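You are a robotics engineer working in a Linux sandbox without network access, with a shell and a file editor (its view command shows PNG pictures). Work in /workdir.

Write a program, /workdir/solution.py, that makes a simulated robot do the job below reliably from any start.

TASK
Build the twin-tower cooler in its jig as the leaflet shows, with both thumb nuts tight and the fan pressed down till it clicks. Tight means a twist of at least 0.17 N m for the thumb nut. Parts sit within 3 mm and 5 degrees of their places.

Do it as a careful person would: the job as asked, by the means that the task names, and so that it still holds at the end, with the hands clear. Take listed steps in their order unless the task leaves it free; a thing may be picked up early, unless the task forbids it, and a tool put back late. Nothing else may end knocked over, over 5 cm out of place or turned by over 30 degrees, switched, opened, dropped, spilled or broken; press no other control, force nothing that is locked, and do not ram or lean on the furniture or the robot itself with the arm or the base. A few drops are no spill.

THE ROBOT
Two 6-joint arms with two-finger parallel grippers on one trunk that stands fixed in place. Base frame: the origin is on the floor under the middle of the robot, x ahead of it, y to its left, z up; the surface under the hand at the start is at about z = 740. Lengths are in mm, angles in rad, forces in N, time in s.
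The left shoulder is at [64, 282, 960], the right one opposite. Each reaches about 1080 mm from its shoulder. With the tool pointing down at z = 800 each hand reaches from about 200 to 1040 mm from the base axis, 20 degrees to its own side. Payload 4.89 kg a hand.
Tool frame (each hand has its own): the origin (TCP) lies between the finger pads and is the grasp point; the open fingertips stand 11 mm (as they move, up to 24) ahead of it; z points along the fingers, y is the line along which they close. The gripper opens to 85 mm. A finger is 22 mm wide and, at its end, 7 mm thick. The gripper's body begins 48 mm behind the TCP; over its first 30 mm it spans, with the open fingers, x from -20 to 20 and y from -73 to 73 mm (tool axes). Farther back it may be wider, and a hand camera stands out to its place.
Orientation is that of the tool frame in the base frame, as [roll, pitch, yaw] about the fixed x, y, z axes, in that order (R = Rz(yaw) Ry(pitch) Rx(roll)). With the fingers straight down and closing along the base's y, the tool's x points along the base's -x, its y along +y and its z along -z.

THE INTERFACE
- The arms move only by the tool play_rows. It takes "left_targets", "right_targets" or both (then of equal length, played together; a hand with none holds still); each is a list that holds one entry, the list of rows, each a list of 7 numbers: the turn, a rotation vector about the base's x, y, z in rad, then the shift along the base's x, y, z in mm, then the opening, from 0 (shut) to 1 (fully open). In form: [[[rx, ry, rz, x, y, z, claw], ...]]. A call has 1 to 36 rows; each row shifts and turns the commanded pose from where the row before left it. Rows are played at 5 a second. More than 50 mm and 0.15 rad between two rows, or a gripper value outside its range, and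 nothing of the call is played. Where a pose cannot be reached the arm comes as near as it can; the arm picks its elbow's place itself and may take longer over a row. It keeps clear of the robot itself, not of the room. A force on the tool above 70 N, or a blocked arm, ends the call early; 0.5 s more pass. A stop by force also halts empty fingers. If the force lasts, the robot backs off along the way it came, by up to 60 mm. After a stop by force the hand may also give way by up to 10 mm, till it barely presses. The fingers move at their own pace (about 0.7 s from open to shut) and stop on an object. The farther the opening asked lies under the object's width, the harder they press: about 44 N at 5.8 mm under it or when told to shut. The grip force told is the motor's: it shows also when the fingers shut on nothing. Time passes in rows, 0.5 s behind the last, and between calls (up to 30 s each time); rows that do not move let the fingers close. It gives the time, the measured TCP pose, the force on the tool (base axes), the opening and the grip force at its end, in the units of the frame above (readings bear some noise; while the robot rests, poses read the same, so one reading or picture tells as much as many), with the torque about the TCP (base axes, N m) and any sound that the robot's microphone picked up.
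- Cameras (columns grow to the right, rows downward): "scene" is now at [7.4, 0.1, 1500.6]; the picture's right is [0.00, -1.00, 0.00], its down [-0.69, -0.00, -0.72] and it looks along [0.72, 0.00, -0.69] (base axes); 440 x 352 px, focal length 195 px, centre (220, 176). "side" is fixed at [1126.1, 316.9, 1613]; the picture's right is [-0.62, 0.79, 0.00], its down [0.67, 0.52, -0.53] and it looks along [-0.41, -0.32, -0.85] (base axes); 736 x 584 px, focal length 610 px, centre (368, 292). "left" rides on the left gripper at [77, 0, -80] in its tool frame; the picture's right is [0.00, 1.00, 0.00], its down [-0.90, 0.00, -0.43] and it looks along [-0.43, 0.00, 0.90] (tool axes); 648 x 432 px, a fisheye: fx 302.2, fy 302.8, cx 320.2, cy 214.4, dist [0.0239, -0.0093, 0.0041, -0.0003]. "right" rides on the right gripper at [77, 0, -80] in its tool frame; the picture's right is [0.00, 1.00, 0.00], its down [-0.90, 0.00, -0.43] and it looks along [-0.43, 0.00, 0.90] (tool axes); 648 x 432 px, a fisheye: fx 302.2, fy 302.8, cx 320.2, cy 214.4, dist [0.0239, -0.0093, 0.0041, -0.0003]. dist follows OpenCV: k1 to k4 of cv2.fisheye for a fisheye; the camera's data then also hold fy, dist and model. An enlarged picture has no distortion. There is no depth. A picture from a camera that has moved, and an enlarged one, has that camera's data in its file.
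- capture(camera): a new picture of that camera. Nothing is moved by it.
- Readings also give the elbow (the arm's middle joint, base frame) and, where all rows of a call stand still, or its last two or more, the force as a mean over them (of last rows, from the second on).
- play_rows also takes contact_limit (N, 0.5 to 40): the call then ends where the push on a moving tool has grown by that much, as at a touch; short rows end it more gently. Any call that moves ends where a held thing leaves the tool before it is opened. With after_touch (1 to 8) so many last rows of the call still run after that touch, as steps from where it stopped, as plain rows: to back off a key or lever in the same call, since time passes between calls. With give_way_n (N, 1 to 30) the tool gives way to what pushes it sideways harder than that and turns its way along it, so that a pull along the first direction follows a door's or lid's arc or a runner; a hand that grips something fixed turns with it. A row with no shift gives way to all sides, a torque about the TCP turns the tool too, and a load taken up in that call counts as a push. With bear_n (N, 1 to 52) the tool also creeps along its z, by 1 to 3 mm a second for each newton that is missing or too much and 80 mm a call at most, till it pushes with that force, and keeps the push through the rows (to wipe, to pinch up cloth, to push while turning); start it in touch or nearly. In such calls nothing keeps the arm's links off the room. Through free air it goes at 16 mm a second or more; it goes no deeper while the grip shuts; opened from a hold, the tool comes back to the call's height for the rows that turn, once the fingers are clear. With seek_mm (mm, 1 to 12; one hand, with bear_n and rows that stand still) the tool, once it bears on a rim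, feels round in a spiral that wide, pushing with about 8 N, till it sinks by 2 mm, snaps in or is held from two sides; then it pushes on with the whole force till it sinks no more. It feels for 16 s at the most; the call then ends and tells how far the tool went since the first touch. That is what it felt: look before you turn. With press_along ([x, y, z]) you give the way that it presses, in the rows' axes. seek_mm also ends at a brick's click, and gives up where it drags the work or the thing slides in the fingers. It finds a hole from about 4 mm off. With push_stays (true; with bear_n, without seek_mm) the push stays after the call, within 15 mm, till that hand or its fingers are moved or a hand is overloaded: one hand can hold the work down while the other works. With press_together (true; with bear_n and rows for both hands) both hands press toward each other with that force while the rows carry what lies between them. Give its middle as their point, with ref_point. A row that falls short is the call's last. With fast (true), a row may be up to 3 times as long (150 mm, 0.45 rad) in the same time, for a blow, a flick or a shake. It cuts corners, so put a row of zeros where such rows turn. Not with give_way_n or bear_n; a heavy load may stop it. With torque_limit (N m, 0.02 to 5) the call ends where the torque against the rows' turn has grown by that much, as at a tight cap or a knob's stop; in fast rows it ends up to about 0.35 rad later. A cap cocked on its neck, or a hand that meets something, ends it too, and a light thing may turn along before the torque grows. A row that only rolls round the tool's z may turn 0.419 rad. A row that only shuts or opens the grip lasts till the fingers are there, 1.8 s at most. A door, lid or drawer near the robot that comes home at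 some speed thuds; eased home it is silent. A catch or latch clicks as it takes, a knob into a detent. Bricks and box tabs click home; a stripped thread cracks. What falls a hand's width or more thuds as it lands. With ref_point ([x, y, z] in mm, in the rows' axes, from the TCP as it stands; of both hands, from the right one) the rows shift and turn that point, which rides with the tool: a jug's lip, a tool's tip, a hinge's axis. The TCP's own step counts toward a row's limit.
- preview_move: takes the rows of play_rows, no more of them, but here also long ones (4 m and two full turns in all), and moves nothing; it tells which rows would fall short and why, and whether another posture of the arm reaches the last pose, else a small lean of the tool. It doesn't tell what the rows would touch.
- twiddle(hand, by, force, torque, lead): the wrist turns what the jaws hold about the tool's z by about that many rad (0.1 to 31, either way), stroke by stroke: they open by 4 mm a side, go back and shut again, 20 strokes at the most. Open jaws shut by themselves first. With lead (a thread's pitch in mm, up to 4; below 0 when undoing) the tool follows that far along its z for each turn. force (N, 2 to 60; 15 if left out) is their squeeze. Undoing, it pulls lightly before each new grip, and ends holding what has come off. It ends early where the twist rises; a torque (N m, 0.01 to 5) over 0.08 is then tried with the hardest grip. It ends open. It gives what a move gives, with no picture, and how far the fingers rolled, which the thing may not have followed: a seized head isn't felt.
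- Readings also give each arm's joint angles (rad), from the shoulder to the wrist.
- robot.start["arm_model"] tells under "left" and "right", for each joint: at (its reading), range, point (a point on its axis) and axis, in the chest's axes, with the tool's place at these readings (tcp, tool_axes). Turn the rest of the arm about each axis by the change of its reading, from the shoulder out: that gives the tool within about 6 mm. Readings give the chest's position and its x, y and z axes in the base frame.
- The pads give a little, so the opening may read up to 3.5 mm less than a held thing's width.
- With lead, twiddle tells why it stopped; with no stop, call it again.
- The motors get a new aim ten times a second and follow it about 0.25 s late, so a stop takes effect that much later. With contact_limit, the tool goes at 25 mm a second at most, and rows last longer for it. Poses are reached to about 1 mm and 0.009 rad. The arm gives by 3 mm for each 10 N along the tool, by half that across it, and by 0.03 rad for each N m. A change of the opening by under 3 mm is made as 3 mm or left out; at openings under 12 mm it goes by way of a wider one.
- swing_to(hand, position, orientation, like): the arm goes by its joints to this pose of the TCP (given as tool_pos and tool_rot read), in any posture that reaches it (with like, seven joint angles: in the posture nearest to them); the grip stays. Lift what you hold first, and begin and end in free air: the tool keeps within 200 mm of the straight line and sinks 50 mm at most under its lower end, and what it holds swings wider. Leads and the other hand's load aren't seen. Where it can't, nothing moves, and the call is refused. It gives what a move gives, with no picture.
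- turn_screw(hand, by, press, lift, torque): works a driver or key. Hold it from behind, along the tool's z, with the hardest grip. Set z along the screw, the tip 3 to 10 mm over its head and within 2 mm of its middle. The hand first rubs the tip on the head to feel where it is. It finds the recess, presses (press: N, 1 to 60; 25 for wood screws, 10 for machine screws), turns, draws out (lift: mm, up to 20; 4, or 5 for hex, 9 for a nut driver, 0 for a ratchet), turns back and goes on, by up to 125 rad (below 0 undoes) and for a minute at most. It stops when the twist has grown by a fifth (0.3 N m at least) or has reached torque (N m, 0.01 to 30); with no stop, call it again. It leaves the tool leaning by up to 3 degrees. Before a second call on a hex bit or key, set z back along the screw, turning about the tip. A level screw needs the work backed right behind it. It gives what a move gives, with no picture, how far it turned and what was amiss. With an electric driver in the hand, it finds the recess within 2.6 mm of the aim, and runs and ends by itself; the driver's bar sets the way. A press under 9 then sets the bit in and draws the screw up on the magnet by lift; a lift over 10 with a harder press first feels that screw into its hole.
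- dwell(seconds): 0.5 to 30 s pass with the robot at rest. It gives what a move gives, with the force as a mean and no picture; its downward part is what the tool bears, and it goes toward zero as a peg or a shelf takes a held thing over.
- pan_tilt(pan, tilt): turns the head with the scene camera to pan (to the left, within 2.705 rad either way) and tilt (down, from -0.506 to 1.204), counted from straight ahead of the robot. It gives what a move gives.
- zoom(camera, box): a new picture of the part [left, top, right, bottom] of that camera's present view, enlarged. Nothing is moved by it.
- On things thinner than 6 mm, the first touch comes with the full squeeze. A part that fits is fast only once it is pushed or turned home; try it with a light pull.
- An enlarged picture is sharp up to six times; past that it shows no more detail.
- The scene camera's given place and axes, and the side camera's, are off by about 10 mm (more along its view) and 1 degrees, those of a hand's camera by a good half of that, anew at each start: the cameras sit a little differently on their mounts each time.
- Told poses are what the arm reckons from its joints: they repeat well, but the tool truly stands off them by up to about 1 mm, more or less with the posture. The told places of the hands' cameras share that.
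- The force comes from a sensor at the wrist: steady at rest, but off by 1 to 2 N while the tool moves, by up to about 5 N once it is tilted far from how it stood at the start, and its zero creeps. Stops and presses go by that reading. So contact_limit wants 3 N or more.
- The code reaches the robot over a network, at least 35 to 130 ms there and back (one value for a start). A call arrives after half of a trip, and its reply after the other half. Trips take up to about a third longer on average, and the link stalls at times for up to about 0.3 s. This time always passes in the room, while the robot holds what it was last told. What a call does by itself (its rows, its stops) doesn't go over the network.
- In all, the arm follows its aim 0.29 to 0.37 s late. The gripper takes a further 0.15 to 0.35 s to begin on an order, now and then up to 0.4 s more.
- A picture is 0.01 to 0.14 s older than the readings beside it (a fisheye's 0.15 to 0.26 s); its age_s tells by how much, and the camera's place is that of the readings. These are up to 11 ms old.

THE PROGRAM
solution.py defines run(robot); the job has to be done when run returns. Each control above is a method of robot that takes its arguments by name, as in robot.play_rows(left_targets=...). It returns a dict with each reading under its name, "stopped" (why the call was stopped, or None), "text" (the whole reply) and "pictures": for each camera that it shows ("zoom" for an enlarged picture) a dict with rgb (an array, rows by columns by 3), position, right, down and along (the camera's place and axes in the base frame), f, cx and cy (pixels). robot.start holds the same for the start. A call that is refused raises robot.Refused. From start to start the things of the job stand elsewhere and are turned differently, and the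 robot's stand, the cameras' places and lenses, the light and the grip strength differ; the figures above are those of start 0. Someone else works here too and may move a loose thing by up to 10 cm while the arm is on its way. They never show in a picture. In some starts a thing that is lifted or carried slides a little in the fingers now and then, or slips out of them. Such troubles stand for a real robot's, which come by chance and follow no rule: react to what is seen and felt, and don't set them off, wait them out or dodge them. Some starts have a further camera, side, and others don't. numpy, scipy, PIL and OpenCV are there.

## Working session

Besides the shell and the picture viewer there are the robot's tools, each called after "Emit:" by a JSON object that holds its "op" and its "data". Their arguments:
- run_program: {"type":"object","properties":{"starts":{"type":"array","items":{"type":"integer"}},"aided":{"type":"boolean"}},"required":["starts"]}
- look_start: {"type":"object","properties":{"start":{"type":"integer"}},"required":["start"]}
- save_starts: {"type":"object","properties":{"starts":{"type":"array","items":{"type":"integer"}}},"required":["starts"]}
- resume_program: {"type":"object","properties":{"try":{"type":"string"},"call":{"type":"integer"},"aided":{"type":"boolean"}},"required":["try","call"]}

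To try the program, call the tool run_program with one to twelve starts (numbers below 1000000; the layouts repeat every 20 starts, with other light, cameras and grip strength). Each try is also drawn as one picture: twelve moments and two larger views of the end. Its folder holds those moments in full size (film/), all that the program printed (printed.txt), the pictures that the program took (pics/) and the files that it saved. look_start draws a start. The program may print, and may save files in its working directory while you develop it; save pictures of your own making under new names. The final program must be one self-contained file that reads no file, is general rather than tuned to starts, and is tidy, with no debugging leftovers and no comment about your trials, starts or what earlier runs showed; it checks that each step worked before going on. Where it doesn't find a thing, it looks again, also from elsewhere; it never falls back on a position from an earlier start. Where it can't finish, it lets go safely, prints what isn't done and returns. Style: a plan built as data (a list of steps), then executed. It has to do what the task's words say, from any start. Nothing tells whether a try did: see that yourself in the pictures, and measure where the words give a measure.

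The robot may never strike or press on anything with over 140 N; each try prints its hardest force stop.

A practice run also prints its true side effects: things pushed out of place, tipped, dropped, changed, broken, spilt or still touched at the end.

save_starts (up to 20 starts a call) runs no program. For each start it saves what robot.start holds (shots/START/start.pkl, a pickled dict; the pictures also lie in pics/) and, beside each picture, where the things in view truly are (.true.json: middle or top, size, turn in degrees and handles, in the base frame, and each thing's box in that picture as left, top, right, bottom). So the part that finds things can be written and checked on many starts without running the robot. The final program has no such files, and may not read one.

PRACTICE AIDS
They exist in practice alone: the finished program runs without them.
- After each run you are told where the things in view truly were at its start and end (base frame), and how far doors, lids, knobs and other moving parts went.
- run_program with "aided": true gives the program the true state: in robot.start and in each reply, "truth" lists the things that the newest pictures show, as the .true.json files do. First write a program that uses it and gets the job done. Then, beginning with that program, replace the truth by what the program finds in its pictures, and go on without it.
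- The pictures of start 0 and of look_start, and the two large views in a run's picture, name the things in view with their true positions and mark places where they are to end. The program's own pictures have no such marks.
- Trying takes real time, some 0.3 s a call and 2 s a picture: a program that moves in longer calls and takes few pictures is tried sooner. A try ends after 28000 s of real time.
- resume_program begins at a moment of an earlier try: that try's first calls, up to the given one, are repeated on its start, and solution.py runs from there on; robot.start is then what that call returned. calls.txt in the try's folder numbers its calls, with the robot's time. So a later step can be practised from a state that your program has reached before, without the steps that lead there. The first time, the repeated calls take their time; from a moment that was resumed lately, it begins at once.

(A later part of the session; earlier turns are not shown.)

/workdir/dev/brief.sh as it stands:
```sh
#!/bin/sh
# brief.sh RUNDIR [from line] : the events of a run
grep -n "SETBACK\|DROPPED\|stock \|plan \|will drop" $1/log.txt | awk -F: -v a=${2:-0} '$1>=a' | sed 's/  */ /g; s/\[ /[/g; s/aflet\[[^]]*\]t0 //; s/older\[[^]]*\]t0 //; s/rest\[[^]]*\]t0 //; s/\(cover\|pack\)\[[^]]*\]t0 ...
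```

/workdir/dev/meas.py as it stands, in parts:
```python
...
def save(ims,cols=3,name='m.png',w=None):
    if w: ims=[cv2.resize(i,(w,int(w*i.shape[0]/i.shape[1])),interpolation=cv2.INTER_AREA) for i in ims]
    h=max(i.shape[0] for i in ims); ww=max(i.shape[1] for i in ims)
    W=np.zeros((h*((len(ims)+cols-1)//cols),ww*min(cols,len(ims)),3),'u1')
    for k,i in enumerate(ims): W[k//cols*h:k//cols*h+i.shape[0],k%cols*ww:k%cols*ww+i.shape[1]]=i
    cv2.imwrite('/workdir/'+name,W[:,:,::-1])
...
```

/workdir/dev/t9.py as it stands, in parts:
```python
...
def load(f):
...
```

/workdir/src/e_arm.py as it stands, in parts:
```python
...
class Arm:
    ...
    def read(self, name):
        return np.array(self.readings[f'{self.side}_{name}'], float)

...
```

```bash
cd /workdir && dmesg 2>/dev/null | grep -i "oom\|killed" | tail -4; for s in 205 207; do echo "== $s"; dev/brief.sh runs/019_start$s 0 200 | head -42; done; cat > dev/t17.py <<'E'
# close views of the doubts of stock pickles
import sys
__name__='x'; exec(open('/workdir/dev/t9.py').read())
ims=[]
for f in sys.argv[1:]:
    J,V=load(f)
    ims+=[np.ascontiguousarray(v.picture['rgb']) for v in V[-3:]]
save(ims,6,w=280)
E
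for s in 200 204 205 207 212; do ls runs/019_start$s/stock* | tr '\n' ' ' | sed 's/runs.019_start//g'; echo; done
```

```text
== 205
1:will drop [(0, 'grooved base'), (1, 'heat pipe'), (2, 'heat pipe'), (13, 'fin pack'), (16, 'fan')]
33: stock pipe[839 347 801]t1 pipe[773 355 802]t0 fan[618 417 759]t90 block[585 115 750]t0 base[656 137 754]t0 b nut[873 242 750]t0 b nut[855 38 750]t0 DOUBTS [] 115s
35: plan grooved base left w72 from [656 137 768] [0 0 -18] to [780.4 150 777.7] [0 0 -90] final=True 8.3s
46:!! DROPPED at row 6
47:!! SETBACK test drop
63: stock pipe[839 347 801]t1 pipe[774 355 801]t1 fan[618 417 759]t90 block[585 115 749]t0 b nut[874 242 750]t0 b nut[855 39 750]t0 base[666 156 754]t0 DOUBTS [array([666., 156., 754])] 61s
69: stock pipe[839 347 801]t1 pipe[774 355 801]t1 fan[618 417 759]t90 block[585 115 749]t0 b nut[874 242 750]t0 b nut[855 39 750]t0 base[666 156 754]t0 DOUBTS [array([666., 156., 754])] 236s
71: plan grooved base left w72 from [666 156 767] [0 0 -14] to [780.4 150 777.7] [0 0 -90] final=True 2.5s
92: plan heat pipe left w8 from [844 393 842] [1 -1 -7] to [791.4 196 850.1] [-0 0 0] final=True 16.4s
103:!! DROPPED at row 5
104:!! SETBACK test drop
120: stock pipe[773 355 802]t0 fan[618 417 759]t90 block[585 114 749]t0 b nut[873 242 750]t0 b nut[855 38 750]t0 pipe[749 189 771]t123 DOUBTS [array([749., 189., 771])] 175s
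126: stock pipe[773 355 802]t1 fan[618 417 759]t90 block[585 114 749]t0 b nut[874 242 750]t0 b nut[855 38 750]t0 DOUBTS [array([752., 188., 761])] MISSING 115s
141: stock pipe[773 354 801]t1 fan[618 417 759]t90 block[585 115 749]t0 b nut[874 242 750]t0 b nut[855 38 750]t0 pipe[749 189 770]t123 DOUBTS [array([749., 189., 770])] 181s
143: plan heat pipe None 0.6s
144: plan heat pipe left w8 from [779 400 842] [-0 -1 -7] to [791.4 196 850.1] [-0 0 0] final=True 0.4s
200:!! SETBACK the heat pipe does not go in
221: stock pipe[743 191 772]t112 fan[618 417 759]t90 block[585 115 749]t0 b nut[873 242 750]t0 b nut[855 38 750]t0 pipe[765 353 825]t17 DOUBTS [array([765., 353., 825])] 70s
227: stock pipe[742 191 772]t112 fan[618 417 759]t90 block[585 115 749]t0 b nut[873 242 750]t0 b nut[855 38 750]t0 pipe[765 352 825]t17 DOUBTS [array([765., 352., 825])] 70s
229: plan heat pipe None 0.7s
230: plan heat pipe left w8 from [763 395 868] [4 -16 -13] to [791.4 196 850.1] [-0 0 0] final=True 0.9s
282:!! SETBACK the heat pipe does not go in
303: stock pipe[742 192 771]t110 fan[618 417 759]t90 block[585 115 749]t0 b nut[874 242 750]t0 b nut[855 38 750]t0 pipe[765 353 824]t17 DOUBTS [array([765., 353., 824])] 24s
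309: stock pipe[741 192 772]t110 fan[618 417 759]t90 block[585 114 749]t0 b nut[873 242 750]t0 b nut[855 38 750]t0 pipe[765 352 825]t17 DOUBTS [array([765., 352., 825])] 59s
311: plan heat pipe None 0.3s
312: plan heat pipe left w8 from [743 306 859] [4 -17 -13] to [791.4 104 850.1] [-0 0 0] final=True 0.4s
368:!! SETBACK the heat pipe does not go in
389: stock pipe[743 194 772]t110 fan[618 417 759]t90 block[585 115 749]t0 b nut[873 242 750]t0 b nut[855 38 750]t0 pipe[765 352 825]t17 DOUBTS [array([765., 352., 825])] 22s
395: stock pipe[742 194 772]t111 fan[618 417 759]t90 block[585 115 749]t0 b nut[873 242 750]t0 b nut[855 38 750]t0 pipe[765 352 825]t17 DOUBTS [array([765., 352., 825])] 33s
397: plan heat pipe None 0.2s
398: plan heat pipe left w8 from [742 308 861] [-11 -14 74] to [791.4 196 850.1] [0 0 -90] final=True 0.3s
443: plan heat pipe None 0.3s
445: plan thumb nut left w23.6 from [873 242 769] [0 0 -14] to [622.5 220 769.3] [0 0 0] final=True 1.6s
462: plan heat pipe None 0.5s
463:!! SETBACK the heat pipe cannot be gripped
479: stock pipe[741 194 772]t109 fan[618 417 759]t90 block[585 115 749]t0 b nut[855 38 750]t0 b nut[622 220 751]t0 DOUBTS [array([622., 220., 751])] 19s
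485: stock pipe[741 194 772]t109 fan[618 417 759]t90 block[585 114 749]t0 b nut[855 38 750]t0 b nut[622 220 751]t0 DOUBTS [array([622., 220., 751])] 45s
487: plan heat pipe None 0.4s
488:!! SETBACK the heat pipe cannot be gripped
503: stock pipe[742 194 772]t109 fan[618 417 759]t90 block[585 115 749]t0 b nut[622 220 751]t0 b nut[855 38 750]t0 DOUBTS [] 3s
505: plan heat pipe None 0.2s
506:!! SETBACK the heat pipe cannot be gripped
== 207
1:will drop [(2, 'heat pipe'), (3, 'clamp block'), (4, 'thumb nut'), (6, 'thumb nut'), (12, 'fin pack')]
33: stock pipe[715 332 803]t1 pipe[656 361 803]t1 fan[446 368 761]t86 block[414 208 750]t0 base[504 232 754]t0 b nut[734 76 751]t0 b nut[747 -144 751]t0 DOUBTS [] 127s
35: plan grooved base left w72 from [504 232 767] [0 0 -28] to [630 100 777.7] [0 0 -90] final=True 7.8s
57: plan heat pipe left w8 from [695 291 844] [-1 -0 -26] to [641 54 850.1] [-0 0 0] final=True 3.2s
82: plan heat pipe left w8 from [635 319 844] [-0 -1 -25] to [619 54 850.1] [-0 0 0] final=True 1.4s
93:!! DROPPED at row 2
94:!! SETBACK test drop
109: stock fan[445 367 761]t87 block[414 207 750]t0 b nut[734 76 751]t0 b nut[747 -144 751]t0 pipe[655 366 811]t25 DOUBTS [array([655., 366., 811])] 66s
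115: stock fan[445 367 761]t87 block[414 207 750]t0 b nut[734 76 751]t0 b nut[747 -144 751]t0 DOUBTS [] MISSING 104s
130: stock fan[445 367 761]t87 block[414 207 750]t0 b nut[734 76 751]t0 b nut[747 -144 751]t0 pipe[655 366 810]t24 DOUBTS [array([655., 366., 810])] 311s
132: plan heat pipe left w8 from [679 419 829] [-24 -0 -26] to [619 146 850.1] [-0 0 0] final=True 1.2s
154: plan clamp block left w8 from [414 207 776] [-0 0 27] to [630 100 795.3] [0 0 -90] final=True 17.2s
165:!! DROPPED at row 6
166:!! SETBACK test drop
182: stock fan[445 367 761]t87 b nut[734 76 751]t0 b nut[747 -144 751]t0 block[438 174 751]t0 DOUBTS [array([438., 174., 751])] 89s
188: stock fan[445 368 761]t87 b nut[734 76 751]t0 b nut[747 -144 751]t0 block[438 174 750]t0 DOUBTS [array([438., 174., 750])] 81s
190: plan clamp block left w8 from [438 174 776] [-0 0 72] to [630 100 795.3] [0 0 -90] final=True 2.6s
211: plan thumb nut left w23.6 from [734 76 774] [0 0 -28] to [597 100 803.3] [0 0 -90] final=True 8.5s
222:!! DROPPED at row 3
223:!! SETBACK test drop
239: stock fan[446 368 761]t87 b nut[747 -144 751]t0 b nut[702 101 752]t90 DOUBTS [array([702., 101., 752])] 77s
245: stock fan[446 368 761]t87 b nut[747 -144 751]t0 b nut[702 101 752]t90 DOUBTS [array([702., 101., 752])] 70s
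247: plan thumb nut None 17.7s
248: plan thumb nut right w23.6 from [747 -144 774] [0 0 -2] to [597 100 803.3] [0 0 -90] final=True 8.0s
292: plan thumb nut None 16.7s
293:!! SETBACK the thumb nut cannot be gripped
310: stock fan[445 368 761]t87 b nut[702 101 752]t90 DOUBTS [] 3s
312: plan thumb nut None 10.1s
313:!! SETBACK the thumb nut cannot be gripped
329: stock fan[446 367 761]t87 b nut[702 101 752]t90 DOUBTS [] 5s
331: plan thumb nut None 16.4s
332:!! SETBACK the thumb nut cannot be gripped
348: stock fan[445 368 762]t87 b nut[702 101 752]t90 DOUBTS [] 10s
350: plan thumb nut None 19.4s
351:!! SETBACK the thumb nut cannot be gripped
367: stock fan[445 367 761]t87 b nut[702 101 752]t90 DOUBTS [] 2s
369: plan thumb nut None 10.9s
370:!! SETBACK the thumb nut cannot be gripped
386: stock fan[446 368 761]t87 b nut[702 101 752]t90 DOUBTS [] 4s
388: plan thumb nut None 15.7s
389:!! SETBACK the thumb nut cannot be gripped
200/stock001.pkl 200/stock005.pkl 200/stock006.pkl 200/stock009.pkl 200/stock010.pkl 200/stock011.pkl 200/stock012.pkl 200/stock013.pkl 
204/stock001.pkl 204/stock003.pkl 204/stock004.pkl 204/stock005.pkl 204/stock006.pkl 204/stock027.pkl 204/stock028.pkl 204/stock032.pkl 204/stock033.pkl 204/stock035.pkl 204/stock036.pkl 204/stock037.pkl 204/stock038.pkl 204/stock039.pkl 204/stock040.pkl 204/stock041.pkl 
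205/stock001.pkl 205/stock003.pkl 205/stock004.pkl 205/stock009.pkl 205/stock010.pkl 205/stock011.pkl 205/stock020.pkl 205/stock021.pkl 205/stock029.pkl 205/stock030.pkl 205/stock039.pkl 205/stock040.pkl 205/stock049.pkl 205/stock050.pkl 205/stock051.pkl 205/stock052.pkl 205/stock053.pkl 205/stock054.pkl 
207/stock001.pkl 207/stock010.pkl 207/stock011.pkl 207/stock012.pkl 207/stock017.pkl 207/stock018.pkl 207/stock023.pkl 207/stock024.pkl 207/stock030.pkl 207/stock031.pkl 207/stock032.pkl 207/stock033.pkl 207/stock034.pkl 
212/stock001.pkl 212/stock002.pkl 212/stock006.pkl 212/stock007.pkl 212/stock008.pkl 212/stock009.pkl 212/stock010.pkl 212/stock011.pkl 212/stock012.pkl 212/stock013.pkl 212/stock014.pkl 212/stock015.pkl 212/stock016.pkl 212/stock017.pkl 212/stock018.pkl 212/stock019.pkl 
```

```bash
cd /workdir; ls; wc -l src/*; cat mk.sh; cat src/a_geom.py src/b_models.py
```

```text
__pycache__
ana0.py
dev
m.png
m2.png
mk.sh
mont.py
pics
runs
shots
solution.py
src
src_018
start0
  218 src/a_geom.py
  119 src/b_models.py
  188 src/c_vision.py
  255 src/d_search.py
  135 src/e_arm.py
  108 src/f_plan.py
  427 src/g_job.py
 1450 total
#!/bin/sh
cd /workdir; cat src/a_geom.py src/b_models.py src/c_vision.py src/d_search.py src/e_arm.py src/f_plan.py src/g_job.py "$@" > solution.py; python -m py_compile solution.py
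import collections
import dataclasses
import functools
import itertools
import operator

import cv2
import numpy as np
from scipy import ndimage
from scipy.spatial import ConvexHull
from scipy.spatial.transform import Rotation

# ---------------------------------------------------------------- poses (4 x 4, mm and rad)

TABLE = 740.0
HANDS = ('left', 'right')
STRETCH = 812.0


def frame(pos=(0, 0, 0), rot=None):
    T = np.eye(4)
    T[:3, 3] = pos
    if rot is not None:
        T[:3, :3] = rot
    return T


def shift(x=0.0, y=0.0, z=0.0):
    return frame((x, y, z))


def turn(x=0.0, y=0.0, z=0.0):
    """The turn by a rotation vector."""
    return frame(rot=cv2.Rodrigues(np.array([x, y, z], float))[0])


def raised(T, by):
    return shift(z=by) @ T


def drawn_back(T, by):
    return T @ shift(z=-by)


def inv(T):
    return frame(-T[:3, :3].T @ T[:3, 3], T[:3, :3].T)


def apply(T, points):
    return np.asarray(points, float) @ T[:3, :3].T + T[:3, 3]


def turn_between(A, B):
    """Rotation vector, in base axes, that takes the orientation of A to that of B."""
    return Rotation.from_matrix(B[:3, :3] @ A[:3, :3].T).as_rotvec()


def angle_between(A, B):
    return np.linalg.norm(turn_between(A, B))


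def distance(A, B):
    return np.linalg.norm(A[:3, 3] - B[:3, 3])


def heading(T):
    return np.arctan2(T[1, 0], T[0, 0])


def unit(v):
    return v / np.maximum(np.linalg.norm(v, axis=-1, keepdims=True), 1e-9)


def wrap(angle):
    return (angle + np.pi) % (2 * np.pi) - np.pi


DOWN = turn(y=np.pi)


# ---------------------------------------------------------------- shapes made of convex solids

class Solid:
    """Convex hull of points, as bounding planes and edges."""

    def __init__(self, points, colour=None):
        self.points, self.colour = np.array(points, float), colour
        hull = ConvexHull(self.points)
        self.planes = np.unique(hull.equations.round(5), axis=0)
        self.low, self.high, self.middle = self.points.min(0), self.points.max(0), self.points.mean(0)
        self.radius = np.linalg.norm(self.points - self.middle, axis=1).max()
        self.edges = []
        for i, corners in enumerate(hull.simplices):
            for k, j in enumerate(hull.neighbors[i]):
                n1, n2 = hull.equations[i, :3], hull.equations[j, :3]
                if i < j and n1 @ n2 < 0.9999:
                    self.edges.append((*self.points[np.delete(corners, k)], n1, n2))

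    def depth(self, points):
        """How far points lie outside; below zero inside."""
        return (points @ self.planes[:, :3].T + self.planes[:, 3]).max(-1)

    def entry(self, starts, rays, grow):
        """Share of each ray after which it enters the solid; infinite where it misses."""
        room = grow - starts @ self.planes[:, :3].T - self.planes[:, 3]
        rate = rays @ self.planes[:, :3].T
        t = room / np.where(np.abs(rate) < 1e-9, 1e-9, rate)
        enter = np.where(rate <= -1e-9, t, 0).max(1).clip(0)
        leave = np.where(rate > -1e-9, t, 1).min(1).clip(None, 1)
        return np.where(enter < leave, enter, np.inf)


def corners(x, y, z):
    return list(itertools.product(*(np.atleast_1d(v) for v in (x, y, z))))


def box(x, y, z, colour=None):
    return Solid(corners(x, y, z), colour)


def circle(middle, radius, axis=(0, 0, 1), sides=20):
    axis = unit(np.array(axis, float))
    u = unit(np.cross(axis, (0, 1, 0) if abs(axis[1]) < 0.9 else (1, 0, 0)))
    a = np.arange(sides)[:, None] * 2 * np.pi / sides
    return np.array(middle) + 1.006 * radius * (np.cos(a) * u + np.sin(a) * np.cross(axis, u))


def rod(x, y, profile, colour=None, sides=20):
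    """Upright turned solid; the profile lists (height, radius)."""
    return Solid(np.vstack([circle((x, y, z), r, sides=sides) for z, r in profile]), colour)


def ring(middle, radius, normal=(0, 0, 1)):
    """A circle drawn on a face, such as a hole's rim."""
    points = circle(middle, radius, normal, 20 if radius < 10 else 48)
    return [line(a, b, normal) for a, b in zip(points, np.roll(points, 1, 0))]


def line(a, b, normal=(0, 0, 1)):
    return tuple(np.array(v, float) for v in (a, b, normal, normal))


def mirrored(solids, x=True, y=True):
    signs = corners([1, -1] if x else 1, [1, -1] if y else 1, 1)
    return [Solid(s.points * sign, s.colour) for s in solids for sign in signs]


class Shape:
    """A thing's solids, with sample points along those of its edges that can show in a picture."""

    def __init__(self, solids, marks=(), spacing=2.5):
        self.solids, self.marks = solids, list(marks)
        self.points = np.vstack([s.points for s in solids])
        self.middle = (self.points.min(0) + self.points.max(0)) / 2
        self.radius = np.linalg.norm(self.points - self.middle, axis=1).max()
        rows = []
        for a, b, n1, n2 in [e for s in solids for e in s.edges] + self.marks:
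            length = np.linalg.norm(b - a)
            count = int(np.ceil(length / spacing))
            crease = n1 @ n2 < 0.85 or n1 @ n2 > 0.9999
            rows += [[*(a + (b - a) * (k + 0.5) / count), *unit(b - a), *n1, *n2, crease, length / count / spacing]
                     for k in range(count)]
        rows = np.array(rows)
        at, n1, n2 = rows[:, 0:3], rows[:, 6:9], rows[:, 9:12]
        dot = (n1 * n2).sum(1, keepdims=True)
        past1, past2 = unit(n2 - dot * n1), unit(n1 - dot * n2)
        flush1 = self.inside(at + 0.3 * past1 - 0.05 * n1) & ~self.inside(at + 0.3 * past1 + 0.05 * n1)
        flush2 = self.inside(at + 0.3 * past2 - 0.05 * n2) & ~self.inside(at + 0.3 * past2 + 0.05 * n2)
        seam = (flush1 | flush2) & (dot[:, 0] < 0.9999)
        rows = rows[~seam]
        self.at, self.along, self.n1, self.n2 = np.split(rows[:, :12], 4, axis=1)
        self.crease, self.weight = rows[:, 12] > 0, rows[:, 13]

    def depth(self, points):
        return np.min([s.depth(points) for s in self.solids], axis=0)

    def inside(self, points):
        return self.depth(points) < 0

    def entries(self, starts, rays, grow=0.0):
        """For each solid and ray, the share of the ray after which it enters."""
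        out = np.full((len(self.solids), len(starts)), np.inf)
        for i, solid in enumerate(self.solids):
            near = np.linalg.norm(np.cross(solid.middle - starts, unit(rays)), axis=1) < solid.radius + 2 * abs(grow)
            if near.any():
                out[i, near] = solid.entry(starts[near], rays[near], grow)
        return out

    def hides(self, points, eye, grow):
        return np.isfinite(self.entries(points, eye - points, grow)).any(0)

    def gap(self, points, far):
        """Least distance of the points from the shape, or `far` if that is less."""
        points = points[np.linalg.norm(points - self.middle, axis=1) < self.radius + far]
        for solid in self.solids if len(points) else ():
            near = ((points > solid.low - far) & (points < solid.high + far)).all(1)
            if near.any():
                far = min(far, solid.depth(points[near]).min())
            if far < 0:
                break
        return far


def joined(posed):
    """One shape from several, each given with its pose."""
    return Shape([Solid(apply(T, s.points), s.colour) for shape, T in posed for s in shape.solids],
                 [(*apply(T, m[:2]), *np.array(m[2:]) @ T[:3, :3].T) for shape, T in posed for m in shape.marks])


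def clearance(shape, T, others, far):
    """Least gap between a posed shape and other posed shapes, or `far` if that is less."""
    for other, U in others:
        if far >= 0 and np.linalg.norm(apply(T, shape.middle) - apply(U, other.middle)) < shape.radius + other.radius + far:
            far = other.gap(apply(inv(U) @ T, shape.at), far)
            far = shape.gap(apply(inv(T) @ U, other.at), far) if far >= 0 else far
    return far


# ---------------------------------------------------------------- the things; origin under their middle

def slotted_posts(y, foot, top, colour):
    """Two facing posts, each a back wall and three teeth, that guide the legs of two pipes."""
    across = (y - 23, y + 23)
    solids = [Solid(corners((50.8, 59.1), across, (foot, top - 3)) + corners((53.1, 59.1), across, top), colour)]
    for low, high in ((-23, -15.4), (-6.6, 6.6), (15.4, 23)):
        narrow = (y + low + 1.8 * (low > -23), y + high - 1.8 * (high < 23))
        solids.append(Solid(corners((39, 50.8), (y + low, y + high), (foot, top - 3)) + corners((39, 50.8), narrow, top), colour))
    return mirrored(solids, y=False)


def grooved_plate(floor, grooved, ridge, colour):
    """Plate of the base or the clamp, with two grooves from height `grooved` to `ridge`."""
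    return [box((-18, 18), (-44, 44), (floor, grooved), colour),
            *(box((-18, 18), y, (grooved, ridge), colour) for y in ((-44, -16), (-6, 6), (16, 44)))]


def plate_pinches(height):
    """Ways to hold a grooved plate: across its width, or by its faces near an edge."""
    return [*((at, X, 36) for at in corners(0, (0, -30, 30), height)), *((at, Z, 10) for at in corners((-12, 12), (-22, 22), 5))]


def pin(foot, colour):
    return rod(0, 0, [(foot, 4), (foot + 7, 4), (foot + 10, 2.1)], colour)


def bent_tube(path, radius, colour):
    """Mitred tube along a path in the x-z plane."""
    path = np.array(path, float)
    ways = unit(np.diff(path, axis=0))
    a = np.arange(16)[:, None] * np.pi / 8
    hoops = [at + 1.01 * radius * (np.cos(a) * np.cross(u + v, (0, 1, 0)) / (1 + u @ v) + np.sin(a) * (0, 1, 0))
             for at, u, v in zip(path, [ways[0], *ways], [*ways, ways[-1]])]
    return [Solid(np.vstack(pair), colour) for pair in zip(hoops, hoops[1:])]


class Kind:
    """A sort of thing.

    `pinches` lists (point, closing axis, width), `turns` tells how many yaws look alike, `downs` lists the
    directions in the thing that can point down when it lies on a level surface, and `twins` lists the
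    other ways up that have the same outline.
    """

    def __init__(self, name, shape, pinches=(), turns=2, downs=((0, 0, -1),), twins=()):
        self.name, self.shape, self.pinches, self.twins = name, shape, pinches, twins
        self.alike = [turn(z=2 * np.pi * k / turns) for k in range(turns)]
        self.colours = sorted({s.colour for s in shape.solids} - {None})
        self.rests = [self.levelled(frame(rot=Rotation.align_vectors([(0, 0, -1)], [down])[0].as_matrix())) for down in downs]

    def levelled(self, T, level=0.0):
        """The pose, moved up or down till the thing's lowest point is at that level."""
        return shift(z=level - apply(T, self.shape.points)[:, 2].min()) @ T

    def same(self, T, U, mm, rad):
        """Whether two poses of the thing look alike, within limits."""
        return np.linalg.norm(apply(T - U, self.shape.middle)) < mm and any(angle_between(T @ A, U) < rad for A in self.alike)

    def lies_level(self, T):
        return any(T[2, :3] @ rest[2, :3] > 0.99999 for rest in self.rests)


X, Y, Z = np.eye(3)
JIG = Kind('jig', Shape([
    box((-79.8, 79.8), (-61.9, 61.9), (0, 10), 'red'), *slotted_posts(0, 10, 54, 'red'),
    *mirrored([Solid(corners((18.6, 26), (30, 42), (10, 12.8)) + corners((20.9, 26), (30, 42), 16), 'red')]),
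    *mirrored([Solid(corners((-14, 14), (44.6, 52), (10, 12.8)) + corners((-14, 14), (46.9, 52), 16), 'red')], x=False),
    *mirrored([box((76.5, 100), (-9.8, 9.8), (0, 13.6))], y=False)]))
BASE = Kind('grooved base', Shape([
    *grooved_plate(0, 5.5, 10, 'copper'), *mirrored([rod(0, 33, [(10, 3), (28.2, 3), (29, 2.2)])], x=False)]),
    [((0, 0, 20), Y, 72), *plate_pinches(5)], downs=[-Z, X, (19, 0, 15)])
PIPE = Kind('heat pipe', Shape([
    *bent_tube([(-46, 0, 98.6), (-46, 0, 12.7), (-37.3, 0, 4), (37.3, 0, 4), (46, 0, 12.7), (46, 0, 98.6)], 4, 'copper'),
    *mirrored([rod(46, 0, [(98.6, 4), (108, 1.8)], 'copper', 16)], y=False)]),
    [*((at, axis, 8) for at in corners((-46, 46), 0, (82, 50)) for axis in (X, Y)), ((0, 0, 4), Y, 8), ((0, 0, 4), Z, 8)], downs=[Y])
CLAMP = Kind('clamp block', Shape(
    [*grooved_plate(10, 3, 0, 'pale'), pin(10, 'pale')], ring((0, 33, 10), 3.4) + ring((0, -33, 10), 3.4)),
    [((0, 0, 14), Y, 8), ((0, 0, 14), X, 8), *plate_pinches(5)], downs=[-Z, X, (10, 0, 16)])
NUT = Kind('thumb nut', Shape([rod(0, 0, [(0, 7.5), (12, 7.5)], 'brass'), rod(0, 0, [(12, 11.8), (22, 11.8)], 'brass', 32)]),
           [((0, 0, 17), turn(z=a)[:3, 1], 23.6) for a in np.arange(6) * np.pi / 6], 24, [-Z, X, Z])
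PACK = Kind('fin pack', Shape(
    [box((-25, 25), (-27.6, 27.6), (0, 30), 'fins')], ring((0, 11, 30), 5.7) + ring((0, -11, 30), 5.7)),
    [((0, 0, 18), Y, 56), ((0, 0, 18), X, 50), ((0, 0, 15), Z, 30)], downs=[-Z, X, Y])
COVER = Kind('tower cover', Shape(
    [box((-25, 25), (-28, 28), (0, 14), 'blue')], ring((0, 11, 0), 5.7, -Z) + ring((0, -11, 0), 5.7, -Z)),
    [((0, 0, 7.5), Y, 56), ((0, 0, 7.5), X, 50), ((0, 0, 7), Z, 14)], downs=[-Z, X, Y, Z], twins=[shift(z=14) @ turn(x=np.pi)])
FAN = Kind('fan', Shape(
    [box((-18.8, 18.8), (-29.7, 29.7), (24.3, 83.7), 'black'), rod(0, 0, [(0, 10), (24.3, 10)], 'black'),
     box((-6.6, 6.6), (-12.6, 12.6), (83.7, 105.6), 'orange')], ring((18.9, 0, 54), 27.7, X) + ring((-18.9, 0, 54), 27.7, -X)),
    [((0, 0, 95), Y, 26), ((0, 0, 95), X, 13.2), ((0, 0, 54), Y, 60), ((0, 0, 70), X, 38)], downs=[X, -Z, Y])
HOLDER = Kind('pipe holder', Shape([
    box((-64, 64), (-58, 58), (0, 8), 'pale'), *slotted_posts(33, 8, 40, 'pale'), *slotted_posts(-33, 8, 40, 'pale')]))
REST = Kind('fan rest', Shape([box((-36, 36), (-36, 36), (0, 16), 'pale'), pin(16, 'pale')]), turns=4)
LEAFLET = Kind('leaflet', Shape([Solid(corners((-210, 210), (-96.5, 96.5), 0) + corners((-210, 210), 38.5, 265), 'print')], spacing=6), turns=1)


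def fingertip(width):
    """How far the fingertips stand ahead of the TCP at an opening."""
    return np.sqrt(57.15 ** 2 - (width / 2 - 5.3) ** 2) - 32.5


@functools.lru_cache(None)
def jaws(width):
    """The fingers and the palm at an opening, in the tool frame."""
    y, tip, pivot = width / 2, fingertip(width), -64 - 0.26 * width
    knuckle = corners((-13.5, 13.5), (y + 5, y + 31), tip - 45)
    finger = [box((-11, 11), (y, y + 7.5), (tip - 37.5, tip)),
              Solid(corners((-7, 7), (y + 7.5, y + 14), tip - 6) + knuckle),
              Solid(knuckle + corners((-19.5, 19.5), (y + 1, y + 14), tip - 46) + corners((-19.5, 19.5), (8, 20), -85)
                    + corners((-13.5, 13.5), 63 + 0.05 * width, (pivot - 6, pivot + 6)))]
    return Shape([*mirrored(finger, x=False), box((-20, 20), (-20, 20), (-101, -48))], spacing=4)


WRIST = Shape([box((-20, 20), (-42, 42), (-110, -80)), box((-56, -37), (-16, 16), (-120, -82)), box((38, 98), (-14, 14), (-118, -82)),
               rod(0, 0, [(-101, 38), (-190, 42)], sides=8)], spacing=6)
JIG_ROOM = Shape([box((-80, 80), (-68, 68), (0, 150))], spacing=6)
```

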